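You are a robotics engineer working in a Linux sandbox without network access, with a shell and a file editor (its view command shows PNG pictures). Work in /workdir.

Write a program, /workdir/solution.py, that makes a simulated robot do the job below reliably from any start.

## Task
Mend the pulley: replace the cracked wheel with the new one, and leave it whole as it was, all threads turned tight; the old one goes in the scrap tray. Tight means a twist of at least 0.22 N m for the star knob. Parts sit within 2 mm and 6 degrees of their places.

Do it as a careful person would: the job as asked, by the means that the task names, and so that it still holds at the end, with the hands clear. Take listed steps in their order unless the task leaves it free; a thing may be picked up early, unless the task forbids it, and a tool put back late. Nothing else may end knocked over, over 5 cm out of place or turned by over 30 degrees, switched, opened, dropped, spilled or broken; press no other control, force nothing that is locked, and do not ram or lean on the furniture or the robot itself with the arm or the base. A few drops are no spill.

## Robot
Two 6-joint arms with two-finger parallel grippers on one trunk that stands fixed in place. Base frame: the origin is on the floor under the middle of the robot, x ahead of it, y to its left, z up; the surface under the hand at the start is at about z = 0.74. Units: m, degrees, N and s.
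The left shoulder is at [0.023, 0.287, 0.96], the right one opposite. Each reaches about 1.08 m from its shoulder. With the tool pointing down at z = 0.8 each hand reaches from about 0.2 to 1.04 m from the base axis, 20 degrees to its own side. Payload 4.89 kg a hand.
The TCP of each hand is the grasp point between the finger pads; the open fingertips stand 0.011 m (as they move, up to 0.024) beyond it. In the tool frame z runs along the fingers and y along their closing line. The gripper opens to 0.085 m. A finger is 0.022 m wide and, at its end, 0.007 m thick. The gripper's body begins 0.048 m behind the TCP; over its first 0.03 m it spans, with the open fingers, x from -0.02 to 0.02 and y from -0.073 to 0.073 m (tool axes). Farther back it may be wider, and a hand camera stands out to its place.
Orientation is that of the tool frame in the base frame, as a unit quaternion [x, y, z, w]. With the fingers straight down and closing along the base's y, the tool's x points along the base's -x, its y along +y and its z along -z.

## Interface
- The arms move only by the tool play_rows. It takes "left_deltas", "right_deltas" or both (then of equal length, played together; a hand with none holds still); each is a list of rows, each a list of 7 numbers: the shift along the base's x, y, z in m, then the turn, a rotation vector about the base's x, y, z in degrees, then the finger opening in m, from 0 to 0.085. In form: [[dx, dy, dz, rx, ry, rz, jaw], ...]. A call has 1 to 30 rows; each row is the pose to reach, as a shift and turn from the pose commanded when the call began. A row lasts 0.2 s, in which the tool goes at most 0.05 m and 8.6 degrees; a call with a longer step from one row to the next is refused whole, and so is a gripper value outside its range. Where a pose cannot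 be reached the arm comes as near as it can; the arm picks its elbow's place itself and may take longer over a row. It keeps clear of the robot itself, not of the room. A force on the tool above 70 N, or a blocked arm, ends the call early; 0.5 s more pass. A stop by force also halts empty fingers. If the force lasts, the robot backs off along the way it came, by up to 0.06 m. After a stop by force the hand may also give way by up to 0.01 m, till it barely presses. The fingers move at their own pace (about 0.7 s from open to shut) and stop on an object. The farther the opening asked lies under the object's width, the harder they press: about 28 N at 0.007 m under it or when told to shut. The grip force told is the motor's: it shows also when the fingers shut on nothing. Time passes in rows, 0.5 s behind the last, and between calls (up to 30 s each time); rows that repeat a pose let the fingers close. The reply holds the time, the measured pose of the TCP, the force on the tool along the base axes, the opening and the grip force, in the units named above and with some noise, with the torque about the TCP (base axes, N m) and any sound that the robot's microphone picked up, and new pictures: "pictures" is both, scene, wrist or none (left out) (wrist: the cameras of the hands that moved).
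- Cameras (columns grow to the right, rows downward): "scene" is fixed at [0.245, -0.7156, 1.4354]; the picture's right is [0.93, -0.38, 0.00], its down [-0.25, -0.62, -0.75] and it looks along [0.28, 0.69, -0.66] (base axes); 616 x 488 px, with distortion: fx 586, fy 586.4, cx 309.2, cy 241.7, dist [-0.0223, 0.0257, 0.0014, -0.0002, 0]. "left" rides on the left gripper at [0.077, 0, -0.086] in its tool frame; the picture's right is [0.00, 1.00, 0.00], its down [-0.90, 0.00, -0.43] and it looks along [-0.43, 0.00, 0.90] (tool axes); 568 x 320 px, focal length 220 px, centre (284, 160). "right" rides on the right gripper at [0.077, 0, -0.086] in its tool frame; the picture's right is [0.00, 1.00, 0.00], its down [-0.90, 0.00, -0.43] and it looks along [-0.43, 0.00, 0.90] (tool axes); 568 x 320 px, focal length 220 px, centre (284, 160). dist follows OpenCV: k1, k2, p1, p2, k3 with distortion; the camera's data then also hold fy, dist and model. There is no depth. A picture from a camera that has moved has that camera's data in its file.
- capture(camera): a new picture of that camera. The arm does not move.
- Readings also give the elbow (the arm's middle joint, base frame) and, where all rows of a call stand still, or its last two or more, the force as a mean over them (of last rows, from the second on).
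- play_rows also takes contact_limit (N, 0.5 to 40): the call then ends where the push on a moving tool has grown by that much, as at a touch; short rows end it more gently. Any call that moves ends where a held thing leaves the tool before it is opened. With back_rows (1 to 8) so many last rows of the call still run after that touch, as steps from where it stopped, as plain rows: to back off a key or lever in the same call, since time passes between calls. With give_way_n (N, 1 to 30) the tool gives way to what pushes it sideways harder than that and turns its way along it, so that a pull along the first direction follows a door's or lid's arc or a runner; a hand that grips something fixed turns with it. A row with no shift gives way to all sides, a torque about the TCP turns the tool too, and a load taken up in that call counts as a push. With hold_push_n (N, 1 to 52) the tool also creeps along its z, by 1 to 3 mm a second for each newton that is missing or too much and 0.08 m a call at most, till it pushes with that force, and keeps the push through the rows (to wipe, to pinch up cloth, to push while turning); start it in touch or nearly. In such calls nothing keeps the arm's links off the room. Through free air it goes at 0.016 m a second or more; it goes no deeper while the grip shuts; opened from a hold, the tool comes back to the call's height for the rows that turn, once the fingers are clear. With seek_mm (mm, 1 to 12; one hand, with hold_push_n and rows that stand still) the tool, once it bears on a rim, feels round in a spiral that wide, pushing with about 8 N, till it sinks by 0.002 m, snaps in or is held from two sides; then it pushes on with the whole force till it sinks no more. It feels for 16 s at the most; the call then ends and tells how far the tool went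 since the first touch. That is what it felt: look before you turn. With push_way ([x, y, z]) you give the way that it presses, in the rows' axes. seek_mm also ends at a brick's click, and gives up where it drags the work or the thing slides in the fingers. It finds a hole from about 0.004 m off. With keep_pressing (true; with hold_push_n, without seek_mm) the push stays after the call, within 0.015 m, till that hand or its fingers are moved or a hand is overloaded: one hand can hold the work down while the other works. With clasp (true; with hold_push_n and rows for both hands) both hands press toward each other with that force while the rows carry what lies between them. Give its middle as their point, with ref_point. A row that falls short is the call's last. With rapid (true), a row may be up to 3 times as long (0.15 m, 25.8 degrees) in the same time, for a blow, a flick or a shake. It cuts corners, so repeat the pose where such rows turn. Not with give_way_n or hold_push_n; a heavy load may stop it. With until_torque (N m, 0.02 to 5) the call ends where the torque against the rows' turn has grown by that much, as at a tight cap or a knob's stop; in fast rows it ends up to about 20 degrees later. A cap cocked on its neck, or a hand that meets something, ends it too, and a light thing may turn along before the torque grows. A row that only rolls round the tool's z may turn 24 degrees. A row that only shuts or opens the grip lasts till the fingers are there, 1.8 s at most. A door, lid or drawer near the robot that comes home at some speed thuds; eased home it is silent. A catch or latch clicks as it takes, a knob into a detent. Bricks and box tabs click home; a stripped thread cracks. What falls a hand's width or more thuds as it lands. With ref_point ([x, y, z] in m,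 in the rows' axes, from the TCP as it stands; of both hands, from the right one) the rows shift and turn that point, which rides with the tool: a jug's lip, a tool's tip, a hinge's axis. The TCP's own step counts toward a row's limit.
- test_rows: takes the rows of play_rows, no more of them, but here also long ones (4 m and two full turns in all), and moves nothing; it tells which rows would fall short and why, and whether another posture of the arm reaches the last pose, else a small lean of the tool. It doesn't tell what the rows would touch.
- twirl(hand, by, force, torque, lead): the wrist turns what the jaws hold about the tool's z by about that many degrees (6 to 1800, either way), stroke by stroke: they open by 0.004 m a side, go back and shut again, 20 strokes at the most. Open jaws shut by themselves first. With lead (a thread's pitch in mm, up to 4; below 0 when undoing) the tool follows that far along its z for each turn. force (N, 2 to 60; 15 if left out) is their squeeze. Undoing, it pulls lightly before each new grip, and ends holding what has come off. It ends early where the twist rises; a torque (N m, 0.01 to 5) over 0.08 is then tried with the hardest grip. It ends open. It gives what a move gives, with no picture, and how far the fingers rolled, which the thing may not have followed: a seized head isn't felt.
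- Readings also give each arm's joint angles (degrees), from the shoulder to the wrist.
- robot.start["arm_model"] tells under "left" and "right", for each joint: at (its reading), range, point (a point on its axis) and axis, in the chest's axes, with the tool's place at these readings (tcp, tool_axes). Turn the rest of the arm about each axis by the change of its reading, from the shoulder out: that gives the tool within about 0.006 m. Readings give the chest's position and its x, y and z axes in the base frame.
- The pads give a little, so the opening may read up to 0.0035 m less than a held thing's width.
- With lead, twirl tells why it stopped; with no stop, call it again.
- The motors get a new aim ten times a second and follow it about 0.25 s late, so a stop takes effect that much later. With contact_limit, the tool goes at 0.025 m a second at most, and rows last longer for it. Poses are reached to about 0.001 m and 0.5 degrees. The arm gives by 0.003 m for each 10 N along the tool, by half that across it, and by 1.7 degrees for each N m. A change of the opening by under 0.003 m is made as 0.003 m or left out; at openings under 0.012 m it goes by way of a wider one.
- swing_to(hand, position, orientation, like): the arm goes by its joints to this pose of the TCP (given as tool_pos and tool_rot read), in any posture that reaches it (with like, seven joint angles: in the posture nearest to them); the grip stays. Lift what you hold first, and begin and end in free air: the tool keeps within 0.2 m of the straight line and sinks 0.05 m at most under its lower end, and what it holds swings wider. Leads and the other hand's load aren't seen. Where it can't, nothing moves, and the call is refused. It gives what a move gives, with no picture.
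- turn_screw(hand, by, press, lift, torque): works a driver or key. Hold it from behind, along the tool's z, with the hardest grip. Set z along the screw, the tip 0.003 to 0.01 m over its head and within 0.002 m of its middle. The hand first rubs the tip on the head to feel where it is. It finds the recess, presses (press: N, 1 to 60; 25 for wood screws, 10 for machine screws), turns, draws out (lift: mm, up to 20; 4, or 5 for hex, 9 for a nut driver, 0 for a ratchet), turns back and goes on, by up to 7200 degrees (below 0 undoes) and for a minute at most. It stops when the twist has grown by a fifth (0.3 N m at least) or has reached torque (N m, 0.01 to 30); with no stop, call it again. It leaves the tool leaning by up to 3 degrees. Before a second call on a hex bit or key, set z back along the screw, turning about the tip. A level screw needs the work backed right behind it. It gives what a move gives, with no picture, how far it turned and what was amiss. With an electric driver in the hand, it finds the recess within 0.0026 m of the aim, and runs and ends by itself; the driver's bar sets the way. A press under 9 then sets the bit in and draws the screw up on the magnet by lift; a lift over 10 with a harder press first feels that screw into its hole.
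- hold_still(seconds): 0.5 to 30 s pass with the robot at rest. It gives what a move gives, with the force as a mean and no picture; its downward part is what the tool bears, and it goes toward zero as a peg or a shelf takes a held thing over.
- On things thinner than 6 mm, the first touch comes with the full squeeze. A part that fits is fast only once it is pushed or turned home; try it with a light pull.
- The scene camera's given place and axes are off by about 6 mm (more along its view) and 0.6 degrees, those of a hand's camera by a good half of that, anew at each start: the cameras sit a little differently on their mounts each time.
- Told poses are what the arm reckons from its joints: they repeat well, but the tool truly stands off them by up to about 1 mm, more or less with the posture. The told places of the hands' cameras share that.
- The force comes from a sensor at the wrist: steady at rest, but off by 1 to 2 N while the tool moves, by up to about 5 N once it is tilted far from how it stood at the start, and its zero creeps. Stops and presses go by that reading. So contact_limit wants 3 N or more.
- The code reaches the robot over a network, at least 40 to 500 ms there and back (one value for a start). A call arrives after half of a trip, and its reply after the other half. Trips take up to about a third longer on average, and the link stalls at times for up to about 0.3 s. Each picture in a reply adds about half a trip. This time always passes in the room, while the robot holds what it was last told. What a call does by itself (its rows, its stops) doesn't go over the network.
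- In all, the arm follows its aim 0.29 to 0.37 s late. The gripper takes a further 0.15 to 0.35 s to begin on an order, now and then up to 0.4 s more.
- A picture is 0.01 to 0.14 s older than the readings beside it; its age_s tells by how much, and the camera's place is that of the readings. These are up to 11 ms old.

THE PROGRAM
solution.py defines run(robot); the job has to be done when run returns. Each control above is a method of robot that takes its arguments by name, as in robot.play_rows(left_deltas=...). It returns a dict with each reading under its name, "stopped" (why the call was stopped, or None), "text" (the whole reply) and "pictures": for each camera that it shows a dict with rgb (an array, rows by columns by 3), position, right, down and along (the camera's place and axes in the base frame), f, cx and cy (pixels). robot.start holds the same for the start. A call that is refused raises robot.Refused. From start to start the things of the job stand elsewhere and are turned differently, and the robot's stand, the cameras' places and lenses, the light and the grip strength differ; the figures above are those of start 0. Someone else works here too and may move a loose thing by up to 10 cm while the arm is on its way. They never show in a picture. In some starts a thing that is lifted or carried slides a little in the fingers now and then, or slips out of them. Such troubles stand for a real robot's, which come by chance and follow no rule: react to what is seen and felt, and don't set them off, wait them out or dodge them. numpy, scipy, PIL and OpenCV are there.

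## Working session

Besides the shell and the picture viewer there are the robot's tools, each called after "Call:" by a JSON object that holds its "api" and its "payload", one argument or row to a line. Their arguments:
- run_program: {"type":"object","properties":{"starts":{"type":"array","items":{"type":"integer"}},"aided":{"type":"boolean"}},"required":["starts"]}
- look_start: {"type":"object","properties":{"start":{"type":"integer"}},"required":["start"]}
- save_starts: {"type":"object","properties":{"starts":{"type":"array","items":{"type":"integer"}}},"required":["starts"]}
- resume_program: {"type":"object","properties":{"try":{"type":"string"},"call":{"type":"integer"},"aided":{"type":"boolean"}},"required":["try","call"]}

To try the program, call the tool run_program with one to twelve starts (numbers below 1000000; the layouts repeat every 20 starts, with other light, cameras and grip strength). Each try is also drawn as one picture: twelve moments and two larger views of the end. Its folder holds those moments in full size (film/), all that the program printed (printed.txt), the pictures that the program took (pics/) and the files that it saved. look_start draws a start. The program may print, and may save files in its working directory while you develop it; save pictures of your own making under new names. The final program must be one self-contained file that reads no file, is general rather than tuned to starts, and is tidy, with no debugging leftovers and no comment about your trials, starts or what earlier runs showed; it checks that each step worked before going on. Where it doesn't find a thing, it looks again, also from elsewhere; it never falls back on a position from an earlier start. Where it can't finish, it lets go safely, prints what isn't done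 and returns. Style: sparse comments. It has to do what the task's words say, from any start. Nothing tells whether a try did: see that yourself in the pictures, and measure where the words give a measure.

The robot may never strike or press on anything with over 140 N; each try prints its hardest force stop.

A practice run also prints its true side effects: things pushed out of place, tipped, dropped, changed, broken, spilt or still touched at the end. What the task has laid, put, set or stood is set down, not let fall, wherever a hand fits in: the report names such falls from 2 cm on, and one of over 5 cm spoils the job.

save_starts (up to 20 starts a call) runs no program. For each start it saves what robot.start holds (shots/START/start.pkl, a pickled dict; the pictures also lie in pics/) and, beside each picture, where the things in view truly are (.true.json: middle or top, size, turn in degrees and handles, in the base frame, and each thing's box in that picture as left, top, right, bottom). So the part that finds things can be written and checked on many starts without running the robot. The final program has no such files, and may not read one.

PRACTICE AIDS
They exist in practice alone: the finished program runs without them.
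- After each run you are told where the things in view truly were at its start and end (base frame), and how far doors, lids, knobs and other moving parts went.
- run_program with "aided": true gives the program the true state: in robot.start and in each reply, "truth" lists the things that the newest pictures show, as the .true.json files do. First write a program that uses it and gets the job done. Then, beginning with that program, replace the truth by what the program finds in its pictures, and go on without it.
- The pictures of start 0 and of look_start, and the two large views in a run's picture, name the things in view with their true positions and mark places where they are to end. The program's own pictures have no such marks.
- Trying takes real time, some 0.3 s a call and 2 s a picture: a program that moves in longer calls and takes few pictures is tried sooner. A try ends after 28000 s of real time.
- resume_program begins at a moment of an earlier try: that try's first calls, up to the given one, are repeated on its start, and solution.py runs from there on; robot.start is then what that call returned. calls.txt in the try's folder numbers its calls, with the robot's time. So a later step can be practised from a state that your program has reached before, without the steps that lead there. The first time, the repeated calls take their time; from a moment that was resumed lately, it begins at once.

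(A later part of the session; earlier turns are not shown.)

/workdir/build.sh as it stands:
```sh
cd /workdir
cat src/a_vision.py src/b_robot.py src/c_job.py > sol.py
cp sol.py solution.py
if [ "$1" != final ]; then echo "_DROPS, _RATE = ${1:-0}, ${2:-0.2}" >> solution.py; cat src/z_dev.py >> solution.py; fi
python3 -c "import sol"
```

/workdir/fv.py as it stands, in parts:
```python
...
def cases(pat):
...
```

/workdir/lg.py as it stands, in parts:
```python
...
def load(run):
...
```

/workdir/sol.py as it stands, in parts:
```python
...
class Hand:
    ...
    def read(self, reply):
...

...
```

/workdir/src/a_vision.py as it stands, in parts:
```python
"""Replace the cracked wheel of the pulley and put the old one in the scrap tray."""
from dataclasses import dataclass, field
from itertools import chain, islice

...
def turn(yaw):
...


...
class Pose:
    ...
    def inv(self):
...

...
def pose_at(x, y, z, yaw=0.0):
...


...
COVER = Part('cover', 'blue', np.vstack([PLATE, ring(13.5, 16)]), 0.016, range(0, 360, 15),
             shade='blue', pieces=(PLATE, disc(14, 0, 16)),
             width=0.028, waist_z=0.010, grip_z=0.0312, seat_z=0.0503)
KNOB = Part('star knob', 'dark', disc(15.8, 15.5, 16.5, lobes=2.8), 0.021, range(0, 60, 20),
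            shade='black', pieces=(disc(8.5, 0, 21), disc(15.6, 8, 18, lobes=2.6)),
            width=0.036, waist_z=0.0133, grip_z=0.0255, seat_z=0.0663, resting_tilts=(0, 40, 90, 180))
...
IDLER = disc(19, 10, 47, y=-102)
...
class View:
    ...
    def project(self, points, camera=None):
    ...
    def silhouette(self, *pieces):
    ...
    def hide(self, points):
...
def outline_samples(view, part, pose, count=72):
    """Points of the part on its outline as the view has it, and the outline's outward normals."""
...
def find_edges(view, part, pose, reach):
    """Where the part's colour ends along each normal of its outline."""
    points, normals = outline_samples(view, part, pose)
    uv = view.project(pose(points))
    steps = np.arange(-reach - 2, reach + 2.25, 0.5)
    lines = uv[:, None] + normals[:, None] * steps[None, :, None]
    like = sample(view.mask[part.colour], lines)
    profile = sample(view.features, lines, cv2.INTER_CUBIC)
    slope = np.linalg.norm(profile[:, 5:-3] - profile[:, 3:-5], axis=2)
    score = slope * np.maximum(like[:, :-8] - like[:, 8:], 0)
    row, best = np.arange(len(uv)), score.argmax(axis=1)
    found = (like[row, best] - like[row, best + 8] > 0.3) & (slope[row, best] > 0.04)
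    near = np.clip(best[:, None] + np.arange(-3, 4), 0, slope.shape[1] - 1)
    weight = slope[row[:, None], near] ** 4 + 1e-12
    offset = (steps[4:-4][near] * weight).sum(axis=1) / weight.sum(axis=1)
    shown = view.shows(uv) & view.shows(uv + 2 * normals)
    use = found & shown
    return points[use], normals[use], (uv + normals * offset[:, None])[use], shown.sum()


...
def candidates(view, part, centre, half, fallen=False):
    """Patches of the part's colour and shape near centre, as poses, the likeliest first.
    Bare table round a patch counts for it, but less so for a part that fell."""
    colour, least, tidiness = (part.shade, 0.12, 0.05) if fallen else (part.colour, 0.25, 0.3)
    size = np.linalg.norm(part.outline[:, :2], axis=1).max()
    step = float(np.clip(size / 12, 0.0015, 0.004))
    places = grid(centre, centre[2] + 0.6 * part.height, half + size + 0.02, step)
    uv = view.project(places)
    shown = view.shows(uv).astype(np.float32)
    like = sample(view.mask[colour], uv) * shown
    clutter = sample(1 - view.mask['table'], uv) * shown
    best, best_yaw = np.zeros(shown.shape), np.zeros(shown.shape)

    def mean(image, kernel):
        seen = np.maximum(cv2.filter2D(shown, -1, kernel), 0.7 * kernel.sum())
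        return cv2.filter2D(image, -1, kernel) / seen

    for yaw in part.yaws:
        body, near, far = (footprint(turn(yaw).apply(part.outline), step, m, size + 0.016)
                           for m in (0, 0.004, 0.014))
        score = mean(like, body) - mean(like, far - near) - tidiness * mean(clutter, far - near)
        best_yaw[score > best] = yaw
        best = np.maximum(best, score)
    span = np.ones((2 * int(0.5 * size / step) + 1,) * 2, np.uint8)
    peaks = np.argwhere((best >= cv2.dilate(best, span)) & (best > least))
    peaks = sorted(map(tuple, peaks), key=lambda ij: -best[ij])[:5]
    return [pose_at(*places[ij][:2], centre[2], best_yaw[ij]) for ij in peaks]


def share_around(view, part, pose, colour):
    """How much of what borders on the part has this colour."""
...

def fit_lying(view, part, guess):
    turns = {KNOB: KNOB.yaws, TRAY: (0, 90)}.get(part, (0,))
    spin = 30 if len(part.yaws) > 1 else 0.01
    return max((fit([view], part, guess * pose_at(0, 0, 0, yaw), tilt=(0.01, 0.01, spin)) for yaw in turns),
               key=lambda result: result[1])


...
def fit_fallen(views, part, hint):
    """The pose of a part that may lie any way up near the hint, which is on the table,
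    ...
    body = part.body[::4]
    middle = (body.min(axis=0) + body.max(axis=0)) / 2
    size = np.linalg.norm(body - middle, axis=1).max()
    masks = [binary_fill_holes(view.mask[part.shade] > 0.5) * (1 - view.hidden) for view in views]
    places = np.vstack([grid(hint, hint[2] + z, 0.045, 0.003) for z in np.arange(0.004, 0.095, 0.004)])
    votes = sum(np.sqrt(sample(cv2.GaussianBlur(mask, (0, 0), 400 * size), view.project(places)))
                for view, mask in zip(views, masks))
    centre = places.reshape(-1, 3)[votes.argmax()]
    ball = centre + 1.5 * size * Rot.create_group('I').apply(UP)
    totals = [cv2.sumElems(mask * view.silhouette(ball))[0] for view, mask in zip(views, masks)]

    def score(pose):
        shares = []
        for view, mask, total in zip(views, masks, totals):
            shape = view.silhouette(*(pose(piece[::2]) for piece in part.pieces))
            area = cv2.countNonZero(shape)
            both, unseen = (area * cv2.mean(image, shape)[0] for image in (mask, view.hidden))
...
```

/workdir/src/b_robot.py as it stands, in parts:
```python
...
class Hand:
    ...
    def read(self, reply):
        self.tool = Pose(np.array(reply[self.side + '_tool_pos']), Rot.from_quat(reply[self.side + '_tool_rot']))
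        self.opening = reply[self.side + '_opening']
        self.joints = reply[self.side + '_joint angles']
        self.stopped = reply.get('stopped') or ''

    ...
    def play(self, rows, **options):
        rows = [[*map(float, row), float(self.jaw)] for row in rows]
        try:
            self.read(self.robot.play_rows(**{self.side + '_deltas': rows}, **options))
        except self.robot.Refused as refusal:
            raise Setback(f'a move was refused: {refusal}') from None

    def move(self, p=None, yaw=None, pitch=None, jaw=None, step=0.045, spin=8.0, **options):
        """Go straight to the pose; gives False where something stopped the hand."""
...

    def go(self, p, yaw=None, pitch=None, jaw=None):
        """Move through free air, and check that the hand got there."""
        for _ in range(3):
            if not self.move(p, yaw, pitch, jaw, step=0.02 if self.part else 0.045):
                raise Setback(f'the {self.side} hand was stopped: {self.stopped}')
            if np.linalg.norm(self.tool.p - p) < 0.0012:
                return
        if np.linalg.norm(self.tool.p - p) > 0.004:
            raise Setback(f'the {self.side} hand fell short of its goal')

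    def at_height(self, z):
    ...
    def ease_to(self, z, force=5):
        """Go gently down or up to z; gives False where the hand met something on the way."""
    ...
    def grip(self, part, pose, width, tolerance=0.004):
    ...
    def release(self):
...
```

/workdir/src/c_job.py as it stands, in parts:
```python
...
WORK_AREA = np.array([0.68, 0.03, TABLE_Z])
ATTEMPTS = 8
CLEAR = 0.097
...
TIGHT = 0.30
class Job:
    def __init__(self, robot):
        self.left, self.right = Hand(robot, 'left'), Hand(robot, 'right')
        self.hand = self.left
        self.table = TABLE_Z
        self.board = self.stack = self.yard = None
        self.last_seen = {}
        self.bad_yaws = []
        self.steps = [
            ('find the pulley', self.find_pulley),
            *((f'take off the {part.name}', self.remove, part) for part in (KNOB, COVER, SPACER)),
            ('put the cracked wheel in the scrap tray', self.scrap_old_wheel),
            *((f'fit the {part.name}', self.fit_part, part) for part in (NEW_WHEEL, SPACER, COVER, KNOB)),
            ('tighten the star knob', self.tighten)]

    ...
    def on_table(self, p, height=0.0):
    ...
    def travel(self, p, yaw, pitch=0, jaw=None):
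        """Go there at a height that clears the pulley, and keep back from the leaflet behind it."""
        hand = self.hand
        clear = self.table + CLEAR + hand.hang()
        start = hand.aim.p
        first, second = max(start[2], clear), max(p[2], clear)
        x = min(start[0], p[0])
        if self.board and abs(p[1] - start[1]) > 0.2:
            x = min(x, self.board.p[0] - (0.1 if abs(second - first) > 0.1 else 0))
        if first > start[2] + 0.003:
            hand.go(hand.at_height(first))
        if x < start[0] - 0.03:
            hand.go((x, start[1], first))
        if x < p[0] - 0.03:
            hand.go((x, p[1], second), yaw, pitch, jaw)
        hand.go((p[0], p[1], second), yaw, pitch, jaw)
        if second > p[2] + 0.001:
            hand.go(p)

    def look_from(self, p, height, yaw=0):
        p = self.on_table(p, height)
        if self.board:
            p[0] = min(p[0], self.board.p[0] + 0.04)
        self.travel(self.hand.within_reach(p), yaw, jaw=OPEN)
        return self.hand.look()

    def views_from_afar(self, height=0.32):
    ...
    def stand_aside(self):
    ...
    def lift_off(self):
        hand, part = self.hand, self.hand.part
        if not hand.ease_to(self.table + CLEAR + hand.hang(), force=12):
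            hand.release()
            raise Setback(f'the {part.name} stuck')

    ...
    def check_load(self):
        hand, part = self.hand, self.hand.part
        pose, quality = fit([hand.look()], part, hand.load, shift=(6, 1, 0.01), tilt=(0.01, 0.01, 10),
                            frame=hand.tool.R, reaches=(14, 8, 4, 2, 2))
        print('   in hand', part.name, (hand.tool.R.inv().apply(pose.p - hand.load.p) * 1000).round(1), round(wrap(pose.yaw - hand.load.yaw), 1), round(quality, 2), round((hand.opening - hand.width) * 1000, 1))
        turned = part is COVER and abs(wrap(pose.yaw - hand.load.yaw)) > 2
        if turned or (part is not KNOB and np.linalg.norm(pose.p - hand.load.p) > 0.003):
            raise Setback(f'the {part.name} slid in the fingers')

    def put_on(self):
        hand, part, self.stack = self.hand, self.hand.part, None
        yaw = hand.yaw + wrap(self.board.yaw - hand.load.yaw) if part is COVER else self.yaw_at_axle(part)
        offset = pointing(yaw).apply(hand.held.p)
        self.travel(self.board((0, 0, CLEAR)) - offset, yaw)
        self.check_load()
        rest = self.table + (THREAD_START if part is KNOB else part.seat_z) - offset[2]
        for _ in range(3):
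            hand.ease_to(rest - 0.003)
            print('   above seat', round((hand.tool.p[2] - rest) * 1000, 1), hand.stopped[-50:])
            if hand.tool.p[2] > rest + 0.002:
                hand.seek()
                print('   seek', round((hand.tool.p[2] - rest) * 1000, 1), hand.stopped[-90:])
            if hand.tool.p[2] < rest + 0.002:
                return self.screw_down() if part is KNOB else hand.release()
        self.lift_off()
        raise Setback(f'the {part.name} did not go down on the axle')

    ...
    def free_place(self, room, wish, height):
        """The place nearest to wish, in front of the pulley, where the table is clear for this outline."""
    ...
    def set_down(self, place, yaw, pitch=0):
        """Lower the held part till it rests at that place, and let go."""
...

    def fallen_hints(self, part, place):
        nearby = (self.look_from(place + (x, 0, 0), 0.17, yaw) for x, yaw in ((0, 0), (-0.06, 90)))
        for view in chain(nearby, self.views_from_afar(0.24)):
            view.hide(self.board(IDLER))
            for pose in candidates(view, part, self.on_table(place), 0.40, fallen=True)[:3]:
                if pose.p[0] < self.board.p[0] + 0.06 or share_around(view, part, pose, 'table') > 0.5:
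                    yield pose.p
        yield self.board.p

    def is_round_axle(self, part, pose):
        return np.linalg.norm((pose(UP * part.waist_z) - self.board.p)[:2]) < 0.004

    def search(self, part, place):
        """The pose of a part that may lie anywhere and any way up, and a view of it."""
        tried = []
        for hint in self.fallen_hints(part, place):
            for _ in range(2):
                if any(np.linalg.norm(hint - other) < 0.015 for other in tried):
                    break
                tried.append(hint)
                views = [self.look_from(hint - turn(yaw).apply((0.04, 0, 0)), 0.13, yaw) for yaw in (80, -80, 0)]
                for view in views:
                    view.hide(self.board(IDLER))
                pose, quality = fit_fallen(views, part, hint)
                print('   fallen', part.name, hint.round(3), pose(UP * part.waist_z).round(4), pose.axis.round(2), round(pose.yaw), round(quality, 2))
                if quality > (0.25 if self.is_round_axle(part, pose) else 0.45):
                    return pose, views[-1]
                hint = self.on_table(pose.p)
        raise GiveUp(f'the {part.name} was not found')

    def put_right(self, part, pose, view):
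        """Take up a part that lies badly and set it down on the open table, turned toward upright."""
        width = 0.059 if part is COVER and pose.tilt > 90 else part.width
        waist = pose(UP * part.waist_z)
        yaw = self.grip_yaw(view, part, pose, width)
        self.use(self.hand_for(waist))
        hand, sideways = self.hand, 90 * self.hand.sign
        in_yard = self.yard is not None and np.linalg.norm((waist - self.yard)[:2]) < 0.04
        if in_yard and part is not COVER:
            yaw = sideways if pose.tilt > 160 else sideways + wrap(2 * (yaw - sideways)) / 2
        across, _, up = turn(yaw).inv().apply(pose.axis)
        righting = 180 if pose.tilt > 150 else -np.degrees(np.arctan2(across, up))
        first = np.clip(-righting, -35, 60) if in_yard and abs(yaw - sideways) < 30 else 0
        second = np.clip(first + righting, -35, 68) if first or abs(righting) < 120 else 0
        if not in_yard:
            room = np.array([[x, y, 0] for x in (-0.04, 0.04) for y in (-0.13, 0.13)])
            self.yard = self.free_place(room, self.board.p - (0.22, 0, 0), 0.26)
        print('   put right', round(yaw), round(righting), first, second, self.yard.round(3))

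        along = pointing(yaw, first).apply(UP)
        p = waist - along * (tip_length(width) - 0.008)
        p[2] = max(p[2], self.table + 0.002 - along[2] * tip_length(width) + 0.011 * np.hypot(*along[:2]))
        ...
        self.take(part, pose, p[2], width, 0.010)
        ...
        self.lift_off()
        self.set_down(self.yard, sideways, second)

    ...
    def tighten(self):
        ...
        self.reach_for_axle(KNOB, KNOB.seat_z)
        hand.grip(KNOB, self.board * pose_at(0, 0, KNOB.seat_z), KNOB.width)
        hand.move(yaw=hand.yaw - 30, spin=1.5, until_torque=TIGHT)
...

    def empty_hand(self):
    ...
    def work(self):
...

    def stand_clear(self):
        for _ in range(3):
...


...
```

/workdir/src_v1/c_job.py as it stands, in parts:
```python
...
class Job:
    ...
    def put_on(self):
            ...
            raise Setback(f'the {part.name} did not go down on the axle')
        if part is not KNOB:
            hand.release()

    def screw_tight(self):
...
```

```bash
cd /workdir && python3 - <<'E'
s=open('src/a_vision.py').read()
a=s.index("    points, normals = outline_samples(view, part, pose)\n    uv = view.project(pose(points))\n    uv = uv + normals"); b=s.index("def fit_lying")
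s=s[:a]+'''    outside = 1 - view.silhouette(*map(pose, part.pieces or [part.outline]))
    distance = cv2.distanceTransform(outside, cv2.DIST_L2, 3)
    border = (distance > 3) & (distance < 7) & (view.hidden < 0.5)
    return view.mask[colour][border].sum() / max(border.sum(), 150)


'''+s[b:]
s=s.replace("centre + 1.5 * size","centre + 1.8 * size")
open('src/a_vision.py','w').write(s)
s=open('src/c_job.py').read()
s=s.replace("ATTEMPTS = 8","ATTEMPTS = 10")
a=s.index("    def fallen_hints"); b=s.index("    def is_round_axle")
s=s[:a]+'''    def could_lie_at(self, views, part, pose):
        """Away from the pulley, only a patch with bare table round it is no print or shadow."""
        return (-0.25 < pose.p[0] - self.board.p[0] < 0.07
                or all(share_around(view, part, pose, 'table') > 0.6 for view in views))

    def fallen_hints(self, part, place):
        def patches(views):
            for view in views:
                view.hide(self.board(IDLER))
                found = candidates(view, part, self.on_table(place), 0.40, fallen=True)
                yield from [pose.p for pose in found if self.could_lie_at([view], part, pose)][:2]

        yield from patches(self.look_from(place + (x, 0, 0), 0.17, yaw) for x, yaw in ((0, 0), (-0.06, 90)))
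        yield self.board.p
        yield from patches(self.views_from_afar(0.24))

'''+s[b:]
s=s.replace("""                if quality > (0.25 if self.is_round_axle(part, pose) else 0.45):
""","""                if not self.could_lie_at(views, part, pose):
                    break
                if quality > (0.25 if self.is_round_axle(part, pose) else 0.45):
""")
a=s.index("        hand, sideways = "); b=s.index("        along = pointing")
s=s[:a]+'''        hand = self.hand
        in_yard = self.yard is not None and np.linalg.norm((waist - self.yard)[:2]) < 0.04
        if not in_yard:
            room = np.array([[x, y, 0] for x in (-0.04, 0.04) for y in (-0.13, 0.13)])
            self.yard = self.free_place(room, np.r_[self.board.p[0] - 0.22, 0.16, self.table], 0.26)
        elif part is not COVER:
            yaw = 90 if pose.tilt > 160 else yaw % 180

        # The left hand tips from side to side; reaching across, its wrist would come too near the table.
        pitches = (-35, np.interp(self.yard[1], (0, 0.1), (52, 68))) if hand is self.left else (0, 0)
        across, _, up = turn(yaw).inv().apply(pose.axis)
        righting = 180 if pose.tilt > 150 else -np.degrees(np.arctan2(across, up))
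        first = np.clip(-righting, *pitches) if in_yard and abs(yaw - 90) < 30 else 0
        second = np.clip(first + righting, *pitches) if first or abs(righting) < 120 else 0
        print('   put right', round(yaw), round(righting), first, second, self.yard.round(3))

'''+s[b:]
s=s.replace("self.set_down(self.yard, sideways, second)","self.set_down(self.yard, 90 if hand is self.left else 0, second)")
open('src/c_job.py','w').write(s)
s=open('src/a_vision.py').read()
s=s.replace("from itertools import chain, islice","from itertools import islice").replace("key=lambda ij: -best[ij])[:5]","key=lambda ij: -best[ij])[:8]")
open('src/a_vision.py','w').write(s)
E
sh build.sh 5 0.2; cat > t5.py <<'E'
from fv import *
J=Job.__new__(Job); good=[];bad=[]
for c in cases('02[123]*'):
    pose,q=fit_fallen(c['views'],c['part'],c['hint']); J.board=c['board']
    b=pose(c['part'].body); mid=(b.min(0)+b.max(0))/2; t=c['truth']
    ok=t is not None and np.linalg.norm(mid-t['centre'])<.015
    (good if ok else bad).append((round(q,2),c['run'][2:]+'/'+str(c['i']),c['name'],bool(J.could_lie_at(c['views'],c['part'],pose)),t is None))
print(len(good),sorted(good)[:12],[g for g in good if not g[3]]); print(len(bad),[b for b in sorted(bad)[::-1] if b[0]>.24])
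E
python3 t5.py | sed 's/np.float64//g'
```

```text
145 [((0.36), '2_start1/218', 'brass spacer', True, False), ((0.36), '2_start1/225', 'brass spacer', True, False), ((0.36), '2_start1/257', 'brass spacer', True, False), ((0.37), '2_start1/246', 'brass spacer', True, False), ((0.56), '3_start12/308', 'new wheel', True, False), ((0.68), '2_start11/349', 'new wheel', True, False), ((0.68), '3_start2/97', 'brass spacer', True, False), ((0.69), '3_start2/81', 'brass spacer', True, False), ((0.71), '3_start18/223', 'brass spacer', True, False), ((0.74), '2_start11/66', 'star knob', True, False), ((0.75), '2_start11/83', 'star knob', True, False), ((0.76), '2_start11/45', 'star knob', True, False)] [((0.83), '3_start6/218', 'star knob', False, False)]
20 [((0.95), '1_start3/221', 'cracked wheel', True, True), ((0.51), '3_start12/203', 'new wheel', False, False), ((0.51), '3_start12/181', 'new wheel', False, False), ((0.5), '3_start12/285', 'new wheel', False, False), ((0.5), '3_start12/243', 'new wheel', False, False), ((0.49), '3_start12/223', 'new wheel', False, False), ((0.48), '3_start12/266', 'new wheel', False, False), ((0.38), '3_start6/191', 'star knob', False, False), ((0.38), '3_start6/146', 'star knob', False, False)]
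```

```bash
cd /workdir && cat > t5.py <<'E'
from fv import *
for c in cases('023_start[16]*'):
    if (c['run'],c['i']) in [('023_start6',i) for i in (218,191,146)]+[('023_start12',i) for i in (181,203,285,243)]:
        pose,q=fit_fallen(c['views'],c['part'],c['hint']); print(c['i'],[round(float(share_around(v,c['part'],pose,'table')),2) for v in c['views']])
E
python3 t5.py
```

```text
181 [0.38, 0.38, 0.32]
203 [0.37, 0.37, 0.31]
243 [0.38, 0.38, 0.32]
285 [0.37, 0.21, 0.38]
146 [0.0, 0.04, 0.54]
191 [0.0, 0.02, 0.54]
218 [0.76, 0.66, 0.51]
```

```bash
cd /workdir && cat > t7.py <<'E'
from lg import *
import glob,collections,re
S=collections.Counter(); T=[]
for d in sorted(glob.glob('runs/019*')+glob.glob('runs/02*')):
    st,log=load(d[5:])
    for i,(name,kw,r) in enumerate(log,1):
        if name=='capture': continue
        for k in r:
            if 'sound' in k: S[(name,str(r[k])[:60])]+=1
        if 'until_torque' in kw:
            a=log[i-2][2]; T.append((a['left_wrist_torque'][2],r['left_wrist_torque'][2],round(r['left_joint angles'][6]-a['left_joint angles'][6],1)))
            last=r['text']; tw=[x[2]['text'] for x in log if x[0]=='twirl'][-1]
print(S); print(T); print(last[:400]); print(tw[:700])
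E
python3 t7.py
```

```text
Counter()
[(0.09, -0.41, -0.9), (0.0, -0.33, -0.7), (0.19, -0.13, -0.6), (-0.14, -0.31, -2.0), (0.16, -0.17, -0.3), (0.02, -0.18, -0.5), (0.21, -0.3, -1.2), (0.01, -0.32, -0.7), (-0.16, -0.34, -6.0), (-0.08, -0.34, -0.9), (-0.01, -0.45, -1.1), (0.07, -0.14, -0.4), (0.03, -0.2, -1.1), (-0.11, -0.11, -0.8), (-0.14, -0.42, -6.1), (0.08, -0.25, -0.9), (0.13, -0.26, -1.2), (-0.09, -0.37, -1.1), (0.08, -0.25, -0.9), (0.01, -0.3, -0.9), (0.1, -0.25, -1.0), (-0.08, -0.35, -1.1)]
time: 1473.4
left_tool_pos: [0.7846, 0.1589, 0.8334]
left_tool_rot: [0.013, 1.0, 0.0, 0.002]
left_contact_force: [-0.4, 0.1, 0.4]
left_wrist_torque: [0.05, -0.04, -0.35]
left_opening: 0.036
left_grasp_force: 34.7
left_joint angles: [9.8, 46.5, 0.0, 70.5, 117.1, 90.0, 8.3]
left_elbow: [0.363, 0.361, 1.2529]
right_tool_pos: [0.5496, -0.5599, 1.2415]
right_tool_rot: [0.0, 1.0, 0.0, 0.0]
right_contact
time: 1457.1
left_tool_pos: [0.7857, 0.159, 0.8349]
left_tool_rot: [0.142, 0.99, 0.0, 0.004]
left_contact_force: [-0.3, 0.0, 0.2]
left_mean force: [-0.21, 0.05, 0.1]
left_wrist_torque: [0.03, -0.02, -0.01]
left_opening: 0.0528
left_grasp_force: 0.0
left_joint angles: [9.8, 46.4, 0.0, 70.4, 117.3, 90.1, -6.5]
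left_elbow: [0.3621, 0.3608, 1.2529]
right_tool_pos: [0.5496, -0.5599, 1.2415]
right_tool_rot: [0.0, 1.0, 0.0, 0.0]
right_contact_force: [0.6, 0.4, 0.2]
right_mean force: [0.45, 0.29, 0.09]
right_wrist_torque: [-0.04, 0.06, 0.01]
right_opening: 0.0848
right_grasp_force: 0.1
right_joint angles: [-31.2, 1.6, 0.0, 73.8, 75.4, 90.0, -31.2]
right_elbow: [0.074, -0.4199, 1.3851]
chest position
```

```bash
cd /workdir && python3 - <<'E'
from lg import *
st,log=load('019_start14')
z=np.array([r['left_wrist_torque'][2] for n,k,r in log if n=='play_rows' and r['left_grasp_force']<1]); print(z.mean().round(3),z.std().round(3),np.diff(z).std().round(3))
s=open('src/b_robot.py').read()
s=s.replace("""        self.joints = reply""","""        self.twist = reply[self.side + '_wrist_torque'][2]
        self.joints = reply""")
s=s.replace('''    def go(self, p, yaw=None, pitch=None, jaw=None):
        """Move through free air, and check that the hand got there."""
        for _ in range(3):
            if not self.move(p, yaw, pitch, jaw, step=0.02 if self.part else 0.045):
''','''    def go(self, p, yaw=None, pitch=None, jaw=None, wary=False):
        """Move through free air, and check that the hand got there."""
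        pace = dict(step=0.005, contact_limit=8) if wary else dict(step=0.02 if self.part else 0.045)
        for _ in range(3):
            if not self.move(p, yaw, pitch, jaw, **pace):
''')
open('src/b_robot.py','w').write(s)
s=open('src/c_job.py').read()
a=s.index("        x = min(start[0], p[0])"); b=s.index("    def look_from")
s=s[:a]+'''        limit = self.board.p[0] if self.board else np.inf
        x = min(start[0], p[0], limit + 0.04)
        if abs(p[1] - start[1]) > 0.2:
            x = min(x, limit - (0.1 if abs(second - first) > 0.1 else 0))
        if first > start[2] + 0.003:
            hand.go(hand.at_height(first))
        if x < start[0] - 0.03:
            hand.go((x, start[1], first))
        if x < p[0] - 0.03:
            hand.go((x, p[1], second), yaw, pitch, jaw)
        hand.go((p[0], p[1], second), yaw, pitch, jaw, wary=p[0] > limit + 0.07)
        if second > p[2] + 0.001:
            hand.go(p, wary=True)

'''+s[b:]
s=s.replace("all(share_around(view, part, pose, 'table') > 0.6 for view in views))","np.mean([share_around(view, part, pose, 'table') for view in views]) > 0.55)")
a=s.index("        hand.grip(KNOB, self.board * pose_at(0, 0, KNOB.seat_z)"); b=s.index("        hand.release()\n        if not tight")
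s=s[:a]+'''        idle = hand.twist
        hand.grip(KNOB, self.board * pose_at(0, 0, KNOB.seat_z), KNOB.width)
        for _ in range(4):
            hand.move(yaw=hand.yaw - 12, spin=1, until_torque=max(TIGHT + 0.05 - (idle - hand.twist), 0.08))
            tight = idle - hand.twist > TIGHT
            print('   tight', idle, hand.twist, hand.stopped[-40:], hand.yaw)
            if tight:
                break
'''+s[b:]
s=s.replace("""        if turned or (part is not KNOB and np.linalg.norm(pose.p - hand.load.p) > 0.003):""","""        if turned or np.linalg.norm(pose.p - hand.load.p) > 0.003:""")
s=s.replace("        self.check_load()\n","        if part is not KNOB:\n            self.check_load()\n")
s=s.replace("""            ('tighten the star knob', self.tighten)]""","""            ('tighten the star knob', self.tighten),
            ('move the hands clear', self.stand_aside)]""")
a=s.index("    def stand_clear")
s=s[:a]+'''    def break_off(self):
        """Lay down what the hand still holds, on a free place if there is one, and move it away."""
        with suppress(Setback, GiveUp):
            self.empty_hand()
        with suppress(Setback):
            if self.hand.part:
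                self.hand.ease_to(self.table)
                self.hand.release()
        with suppress(Setback):
            self.stand_aside()


def run(robot):
    job = Job(robot)
    try:
        job.work()
        print('The pulley is mended and the cracked wheel is in the scrap tray.')
    except GiveUp as reason:
        job.break_off()
        print(f'Not finished, as {reason}. Still to do: ' + '; '.join(step[0] for step in job.steps) + '.')
'''
open('src/c_job.py','w').write(s)
s=open('src/a_vision.py').read()
s=s.replace("from dataclasses","from contextlib import suppress\nfrom dataclasses")
open('src/a_vision.py','w').write(s)
E
sh build.sh
```

```text
0.002 0.012 0.015
```

Call:
{"api": "run_program", "payload": {
  "starts": [100,101,102,103,104,105,106,107,108,109,110,111]
}}

```text
start 100: the program ran to its end; ended at 842 s after 211 calls; force stops 0; side effects: none; picture: runs/024_start100/film.png
truly, at the start (base frame, m): new wheel middle [0.515, 0.157, 0.748], turned 61.0 degrees; pulley cover middle [0.636, -0.011, 0.798], turned -90.0 degrees; star knob middle [0.636, 0.01, 0.817], turned -90.0 degrees; cracked wheel middle [0.636, 0.01, 0.774], turned -90.0 degrees; scrap top [0.556, -0.292, 0.744], turned -69.0 degrees; scrap tray middle [0.556, -0.292, 0.755], turned -69.0 degrees
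truly, at the end (base frame, m): new wheel middle [0.636, 0.01, 0.774], turned 151.0 degrees; pulley cover middle [0.636, -0.011, 0.798], turned -90.0 degrees; star knob middle [0.636, 0.01, 0.817], turned -124.0 degrees; cracked wheel middle [0.556, -0.292, 0.752], turned -159.0 degrees; scrap top [0.556, -0.292, 0.744], turned -69.0 degrees
[191] Trying again: the star knob was not tight yet
[201] Trying again: the star knob was not tight yet
[211] The pulley is mended and the cracked wheel is in the scrap tray.

start 101: the program ran to its end; ended at 977 s after 268 calls; force stops 0; side effects: none; picture: runs/024_start101/film.png
truly, at the start (base frame, m): new wheel middle [0.743, 0.231, 0.748], turned -33.0 degrees; pulley cover middle [0.636, -0.01, 0.798], turned -90.0 degrees; star knob middle [0.636, 0.01, 0.817], turned -90.0 degrees; cracked wheel middle [0.636, 0.01, 0.774], turned -90.0 degrees; scrap top [0.605, -0.282, 0.744], turned -104.0 degrees; scrap tray middle [0.605, -0.282, 0.755], turned -104.0 degrees
truly, at the end (base frame, m): new wheel middle [0.636, 0.01, 0.774], turned 57.0 degrees; pulley cover middle [0.636, -0.011, 0.798], turned -90.0 degrees; star knob middle [0.636, 0.01, 0.817], turned -120.0 degrees; cracked wheel middle [0.606, -0.283, 0.752], turned 156.0 degrees; scrap top [0.605, -0.282, 0.744], turned -104.0 degrees
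[135] Trying again: the spacer slipped out of the fingers
[188] Trying again: the cover slipped out of the fingers
[259] Trying again: the star knob was not tight yet
[268] The pulley is mended and the cracked wheel is in the scrap tray.

start 102: the program ran to its end; ended at 856 s after 251 calls; force stops 0; side effects: none; picture: runs/024_start102/film.png
truly, at the start (base frame, m): new wheel middle [0.737, 0.168, 0.748], turned -62.0 degrees; pulley cover middle [0.736, -0.061, 0.798], turned -90.0 degrees; star knob middle [0.736, -0.04, 0.817], turned -90.0 degrees; cracked wheel middle [0.736, -0.04, 0.774], turned -90.0 degrees; scrap top [0.823, -0.327, 0.744], turned -90.0 degrees; scrap tray middle [0.823, -0.327, 0.755], turned -90.0 degrees
truly, at the end (base frame, m): new wheel middle [0.736, -0.04, 0.774], turned 28.0 degrees; pulley cover middle [0.736, -0.061, 0.798], turned -90.0 degrees; star knob middle [0.736, -0.04, 0.817], turned -111.0 degrees; cracked wheel middle [0.824, -0.328, 0.752], turned -180.0 degrees; scrap top [0.823, -0.327, 0.744], turned -90.0 degrees
[240] Trying again: the star knob was not tight yet
[251] The pulley is mended and the cracked wheel is in the scrap tray.

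start 103: the program ran to its end; ended at 1016 s after 277 calls; force stops 0; side effects: none; picture: runs/024_start103/film.png
truly, at the start (base frame, m): new wheel middle [0.749, 0.369, 0.748], turned -141.0 degrees; pulley cover middle [0.786, 0.089, 0.798], turned -90.0 degrees; star knob middle [0.786, 0.11, 0.817], turned -90.0 degrees; cracked wheel middle [0.786, 0.11, 0.774], turned -90.0 degrees; scrap top [0.754, -0.118, 0.744], turned -97.0 degrees; scrap tray middle [0.754, -0.118, 0.755], turned -97.0 degrees
truly, at the end (base frame, m): new wheel middle [0.786, 0.109, 0.774], turned -51.0 degrees; pulley cover middle [0.786, 0.089, 0.798], turned -90.0 degrees; star knob middle [0.786, 0.11, 0.817], turned -79.0 degrees; cracked wheel middle [0.755, -0.118, 0.752], turned 173.0 degrees; scrap top [0.754, -0.118, 0.744], turned -97.0 degrees
[35] Trying again: the star knob slipped out of the fingers
[268] Trying again: the star knob was not tight yet
[277] The pulley is mended and the cracked wheel is in the scrap tray.

start 104: the program ran to its end; ended at 756 s after 196 calls; force stops 0; side effects: none; picture: runs/024_start104/film.png
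truly, at the start (base frame, m): new wheel middle [0.57, 0.244, 0.748], turned 86.0 degrees; pulley cover middle [0.636, 0.039, 0.798], turned -90.0 degrees; star knob middle [0.636, 0.06, 0.817], turned -90.0 degrees; cracked wheel middle [0.636, 0.06, 0.774], turned -90.0 degrees; scrap top [0.552, -0.232, 0.744], turned -64.0 degrees; scrap tray middle [0.552, -0.232, 0.755], turned -64.0 degrees; leaflet middle [0.875, 0.111, 0.873], turned -78.0 degrees
truly, at the end (base frame, m): new wheel middle [0.636, 0.06, 0.774], turned 175.0 degrees; pulley cover middle [0.636, 0.039, 0.798], turned -90.0 degrees; star knob middle [0.636, 0.06, 0.817], turned -113.0 degrees; cracked wheel middle [0.551, -0.232, 0.752], turned -154.0 degrees; scrap top [0.552, -0.232, 0.744], turned -64.0 degrees
[196] The pulley is mended and the cracked wheel is in the scrap tray.

start 105: the program ran to its end; ended at 808 s after 246 calls; force stops 0; side effects: none; picture: runs/024_start105/film.png
truly, at the start (base frame, m): new wheel middle [0.844, 0.174, 0.748], turned 17.0 degrees; pulley cover middle [0.786, 0.039, 0.798], turned -90.0 degrees; star knob middle [0.786, 0.06, 0.817], turned -90.0 degrees; cracked wheel middle [0.786, 0.06, 0.774], turned -90.0 degrees; scrap top [0.88, -0.219, 0.744], turned -110.0 degrees; scrap tray middle [0.88, -0.219, 0.755], turned -110.0 degrees
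truly, at the end (base frame, m): new wheel middle [0.786, 0.06, 0.774], turned 108.0 degrees; pulley cover middle [0.786, 0.04, 0.798], turned -90.0 degrees; star knob middle [0.786, 0.06, 0.817], turned -113.0 degrees; cracked wheel middle [0.88, -0.22, 0.752], turned 160.0 degrees; scrap top [0.88, -0.219, 0.744], turned -110.0 degrees
[246] The pulley is mended and the cracked wheel is in the scrap tray.

start 106: the program ran to its end; ended at 867 s after 252 calls; force stops 0; side effects: none; picture: runs/024_start106/film.png
truly, at the start (base frame, m): new wheel middle [0.637, 0.357, 0.748], turned 135.0 degrees; pulley cover middle [0.786, 0.139, 0.798], turned -90.0 degrees; star knob middle [0.786, 0.16, 0.817], turned -90.0 degrees; cracked wheel middle [0.786, 0.16, 0.774], turned -90.0 degrees; scrap top [0.79, -0.119, 0.744], turned -74.0 degrees; scrap tray middle [0.79, -0.119, 0.755], turned -74.0 degrees
truly, at the end (base frame, m): new wheel middle [0.786, 0.16, 0.774], turned -135.0 degrees; pulley cover middle [0.786, 0.139, 0.798], turned -90.0 degrees; star knob middle [0.786, 0.16, 0.817], turned -122.0 degrees; cracked wheel middle [0.79, -0.118, 0.752], turned -164.0 degrees; scrap top [0.79, -0.119, 0.744], turned -74.0 degrees
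[241] Trying again: the star knob was not tight yet
[252] The pulley is mended and the cracked wheel is in the scrap tray.

start 107: the program ran to its end; ended at 763 s after 201 calls; force stops 0; side effects: none; picture: runs/024_start107/film.png
truly, at the start (base frame, m): new wheel middle [0.614, 0.194, 0.748], turned -78.0 degrees; pulley cover middle [0.686, 0.039, 0.798], turned -90.0 degrees; star knob middle [0.686, 0.06, 0.817], turned -90.0 degrees; cracked wheel middle [0.686, 0.06, 0.774], turned -90.0 degrees; scrap top [0.621, -0.165, 0.744], turned -92.0 degrees; scrap tray middle [0.621, -0.165, 0.755], turned -92.0 degrees
truly, at the end (base frame, m): new wheel middle [0.686, 0.06, 0.774], turned 12.0 degrees; pulley cover middle [0.687, 0.039, 0.798], turned -90.0 degrees; star knob middle [0.686, 0.06, 0.817], turned -112.0 degrees; cracked wheel middle [0.622, -0.165, 0.752], turned 178.0 degrees; scrap top [0.621, -0.165, 0.744], turned -92.0 degrees
[192] Trying again: the star knob was not tight yet
[201] The pulley is mended and the cracked wheel is in the scrap tray.

start 108: the program ran to its end; ended at 931 s after 272 calls; force stops 0; side effects: none; picture: runs/024_start108/film.png
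truly, at the start (base frame, m): new wheel middle [0.782, 0.215, 0.748], turned 16.0 degrees; pulley cover middle [0.786, 0.039, 0.798], turned -90.0 degrees; star knob middle [0.786, 0.06, 0.817], turned -90.0 degrees; cracked wheel middle [0.786, 0.06, 0.774], turned -90.0 degrees; scrap top [0.808, -0.248, 0.744], turned -112.0 degrees; scrap tray middle [0.808, -0.248, 0.755], turned -112.0 degrees
truly, at the end (base frame, m): new wheel middle [0.786, 0.059, 0.774], turned 107.0 degrees; pulley cover middle [0.786, 0.039, 0.798], turned -90.0 degrees; star knob middle [0.786, 0.06, 0.817], turned -121.0 degrees; cracked wheel middle [0.808, -0.248, 0.752], turned 159.0 degrees; scrap top [0.808, -0.248, 0.744], turned -112.0 degrees
[242] Trying again: the star knob was not tight yet
[252] Trying again: the star knob was not tight yet
[262] Trying again: the star knob was not tight yet
[272] The pulley is mended and the cracked wheel is in the scrap tray.

start 109: the program ran to its end; ended at 743 s after 199 calls; force stops 0; side effects: none; picture: runs/024_start109/film.png
truly, at the start (base frame, m): new wheel middle [0.716, 0.03, 0.748], turned -152.0 degrees; pulley cover middle [0.636, 0.04, 0.798], turned -90.0 degrees; star knob middle [0.636, 0.06, 0.817], turned -90.0 degrees; cracked wheel middle [0.636, 0.06, 0.774], turned -90.0 degrees; scrap top [0.527, -0.223, 0.744], turned -76.0 degrees; scrap tray middle [0.527, -0.223, 0.755], turned -76.0 degrees
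truly, at the end (base frame, m): new wheel middle [0.636, 0.06, 0.774], turned -63.0 degrees; pulley cover middle [0.636, 0.04, 0.798], turned -90.0 degrees; star knob middle [0.636, 0.06, 0.817], turned -114.0 degrees; cracked wheel middle [0.527, -0.223, 0.752], turned -165.0 degrees; scrap top [0.527, -0.223, 0.744], turned -76.0 degrees
[199] The pulley is mended and the cracked wheel is in the scrap tray.

start 110: the program ran to its end; ended at 963 s after 271 calls; force stops 0; side effects: none; picture: runs/024_start110/film.png
truly, at the start (base frame, m): new wheel middle [0.737, 0.163, 0.748], turned -108.0 degrees; pulley cover middle [0.736, -0.011, 0.798], turned -90.0 degrees; star knob middle [0.736, 0.01, 0.817], turned -90.0 degrees; cracked wheel middle [0.736, 0.01, 0.774], turned -90.0 degrees; scrap top [0.715, -0.31, 0.744], turned -113.0 degrees; scrap tray middle [0.715, -0.31, 0.755], turned -113.0 degrees
truly, at the end (base frame, m): new wheel middle [0.736, 0.01, 0.774], turned -20.0 degrees; pulley cover middle [0.736, -0.011, 0.798], turned -90.0 degrees; star knob middle [0.736, 0.01, 0.817], turned -125.0 degrees; cracked wheel middle [0.717, -0.311, 0.752], turned 158.0 degrees; scrap top [0.715, -0.31, 0.744], turned -113.0 degrees
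[242] Trying again: the star knob was not tight yet
[252] Trying again: the star knob was not tight yet
[262] Trying again: the star knob was not tight yet
[271] The pulley is mended and the cracked wheel is in the scrap tray.

start 111: the program ran to its end; ended at 758 s after 197 calls; force stops 0; side effects: none; picture: runs/024_start111/film.png
truly, at the start (base frame, m): new wheel middle [0.732, 0.366, 0.748], turned 111.0 degrees; pulley cover middle [0.736, 0.09, 0.798], turned -90.0 degrees; star knob middle [0.736, 0.11, 0.817], turned -90.0 degrees; cracked wheel middle [0.736, 0.11, 0.774], turned -90.0 degrees; scrap top [0.737, -0.173, 0.744], turned -82.0 degrees; scrap tray middle [0.737, -0.173, 0.755], turned -82.0 degrees
truly, at the end (base frame, m): new wheel middle [0.736, 0.11, 0.774], turned -159.0 degrees; pulley cover middle [0.736, 0.09, 0.798], turned -90.0 degrees; star knob middle [0.736, 0.11, 0.817], turned 72.0 degrees; cracked wheel middle [0.736, -0.173, 0.752], turned -172.0 degrees; scrap top [0.737, -0.173, 0.744], turned -82.0 degrees
[188] Trying again: the star knob was not tight yet
[197] The pulley is mended and the cracked wheel is in the scrap tray.
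```

```bash
cd /workdir && for s in 100 104 108 110 111; do echo == $s; grep -E "  tight|twirl" runs/024_start$s/notes.txt | tail -n +3 | awk '/tight/{printf "%s T %s %s %s %.1f | ", $1,$3,$4,(NF>5?"stop":"-"),$NF} /twirl/{printf "\n%s twirl z=%s yaw %.1f | ",$1,$(NF-1),$NF}'; echo; done; python3 lg.py 024_start108 232 244 | cut -c1-250
```

```text
== 100

[178] twirl z=0.8335] yaw -22.8 | [186] T 0.02 0.31 - -12.1 | [187] T 0.02 0.64 - -24.1 | [188] T 0.02 0.33 - -36.1 | [189] T 0.02 0.43 - -48.1 | 
[191] twirl z=0.8313] yaw -48.4 | [196] T 0.03 0.05 stop -0.6 | [197] T 0.03 -0.15 stop -0.7 | [198] T 0.03 -0.16 stop -1.1 | [199] T 0.03 0.11 stop -1.1 | 
[201] twirl z=0.8306] yaw -2.3 | [206] T 0.03 0.1 stop -0.2 | [207] T 0.03 -0.27 stop -0.6 | 
== 104

[184] twirl z=0.8339] yaw -36.1 | [192] T 0.03 -0.34 stop -6.7 | 
== 108

[229] twirl z=0.8358] yaw -36.0 | [237] T 0.01 -0.11 stop -5.2 | [238] T 0.01 -0.18 stop -6.0 | [239] T 0.01 -0.11 stop -6.5 | [240] T 0.01 0.04 stop -6.8 | 
[242] twirl z=0.8317] yaw -8.6 | [247] T 0.0 -0.23 stop -8.3 | [248] T 0.0 -0.05 stop -8.5 | [249] T 0.0 -0.06 stop -9.2 | [250] T 0.0 -0.23 stop -9.8 | 
[252] twirl z=0.8325] yaw -12.0 | [257] T 0.02 0.24 - -12.1 | [258] T 0.02 0.08 stop -16.2 | [259] T 0.02 -0.01 stop -16.7 | [260] T 0.02 -0.08 stop -16.7 | 
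[262] twirl z=0.8322] yaw -17.0 | [267] T 0.02 -0.04 - -12.1 | [268] T 0.02 -0.41 stop -14.1 | 
== 110

[229] twirl z=0.8338] yaw -38.3 | [237] T 0.03 0.01 stop -7.2 | [238] T 0.03 -0.13 stop -8.0 | [239] T 0.03 -0.16 stop -8.1 | [240] T 0.03 0.07 stop -8.6 | 
[242] twirl z=] yaw -10.0 | [247] T 0.03 -0.08 stop -9.2 | [248] T 0.03 -0.09 stop -10.0 | [249] T 0.03 -0.08 stop -10.4 | [250] T 0.03 -0.25 stop -11.0 | 
[252] twirl z=0.8319] yaw -12.9 | [257] T 0.02 0.17 - -11.9 | [258] T 0.02 0.01 stop -14.5 | [259] T 0.02 -0.24 stop -14.9 | [260] T 0.02 0.0 stop -15.1 | 
[262] twirl z=0.8324] yaw -17.5 | [267] T 0.03 -0.31 stop -1.1 | 
== 111

[175] twirl z=0.8407] yaw -28.0 | [183] T -0.01 -0.18 stop -0.3 | [184] T -0.01 -0.06 stop -0.3 | [185] T -0.01 -0.25 stop -1.1 | [186] T -0.01 -0.25 stop -1.3 | 
[188] twirl z=0.8318] yaw -2.7 | [193] T -0.02 -0.36 stop -1.1 | 
232 l 820 play_ (18, [0.0, 0.0, -0.08, 0.0, 0.0, 0.0, 0.016]) {'contact_limit': 4} -> [0.7859, 0.0589, 0.852] o 0.016 g 0.0 F [-0.5, -0.6, 1.6] stopped in row 5 (left hand): the force on the tool changed by as much as was asked; the commanded pose no
233 l 822 play_ (2, [0.0, 0.0, 0.01, -0.0, -0.081, 0.0, 0.016])  -> [0.7864, 0.0597, 0.8614] o 0.016 g 0.1 F [-0.7, -0.5, -0.1] 
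234 l 825 play_ (13, [0.0, 0.0, 0.003, 0.064, -0.064, -90.007, 0.054])  -> [0.7859, 0.0595, 0.8641] o 0.0541 g 0.0 F [-0.2, -0.6, -0.5] 
235 l 827 play_ (8, [0.0, 0.0, -0.032, 0.0, 0.0, 0.0, 0.054]) {'contact_limit': 5} -> [0.7859, 0.0594, 0.8318] o 0.0541 g 0.1 F [-0.3, -0.5, 0.6] 
236 l 830 play_ (2, [0.0, 0.0, 0.0, 0.0, 0.0, 0.0, 0.0])  -> [0.7859, 0.0594, 0.8318] o 0.0357 g 35.6 F [-0.9, 0.8, 1.8] 
237 l 832 play_ (13, [0.0, 0.0, 0.0, 0.0, 0.0, -12.0, 0.0]) {'until_torque': 0.33999999999999997} -> [0.7859, 0.0594, 0.8318] o 0.0347 g 33.9 F [0.2, 0.8, 0.8] stopped in row 7 (left hand): the torque grew by the amount asked; the commanded pose is n
238 l 833 play_ (13, [0.0, 0.0, 0.0, 0.0, 0.0, -12.0, 0.0]) {'until_torque': 0.22999999999999998} -> [0.786, 0.0594, 0.8318] o 0.0347 g 33.2 F [0.3, 0.5, 1.2] stopped in row 3 (left hand): the torque grew by the amount asked; the commanded pose is no
239 l 834 play_ (13, [0.0, 0.0, 0.0, 0.0, 0.0, -12.0, 0.0]) {'until_torque': 0.15999999999999998} -> [0.786, 0.0594, 0.8317] o 0.0347 g 33.2 F [-0.1, 1.4, 1.1] stopped in row 3 (left hand): the torque grew by the amount asked; the commanded pose is n
240 l 836 play_ (13, [0.0, 0.0, 0.0, -0.112, 0.025, -12.0, 0.0]) {'until_torque': 0.22999999999999998} -> [0.786, 0.0594, 0.8317] o 0.0347 g 33.8 F [-1.4, 1.0, 2.2] stopped in row 3 (left hand): the torque grew by the amount asked; the commanded pose
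241 l 837 play_ (2, [0.0, 0.0, 0.0, -0.114, 0.013, 0.0, 0.05])  -> [0.7859, 0.0594, 0.8317] o 0.0496 g 0.1 F [-0.5, -0.4, 0.5] 
242 l 850 twirl  {'by': 1800, 'force': 15, 'lead': 1.25, 'torque': 0.4} -> [0.7861, 0.0594, 0.8317] o 0.052 g 0.0 F [-0.2, -0.4, 0.2] the twist at the wrist rose to the torque asked for
243 l 851 play_ (2, [0.0, 0.0, 0.03, -0.113, 0.017, 0.0, 0.052])  -> [0.7863, 0.0594, 0.8619] o 0.052 g 0.0 F [-0.3, -0.4, 0.1] 
244 l 853 play_ (3, [-0.0, -0.0, 0.003, -0.001, -0.009, 8.516, 0.054])  -> [0.7861, 0.0592, 0.8644] o 0.0547 g 0.0 F [-0.1, -0.8, -0.1] 
```

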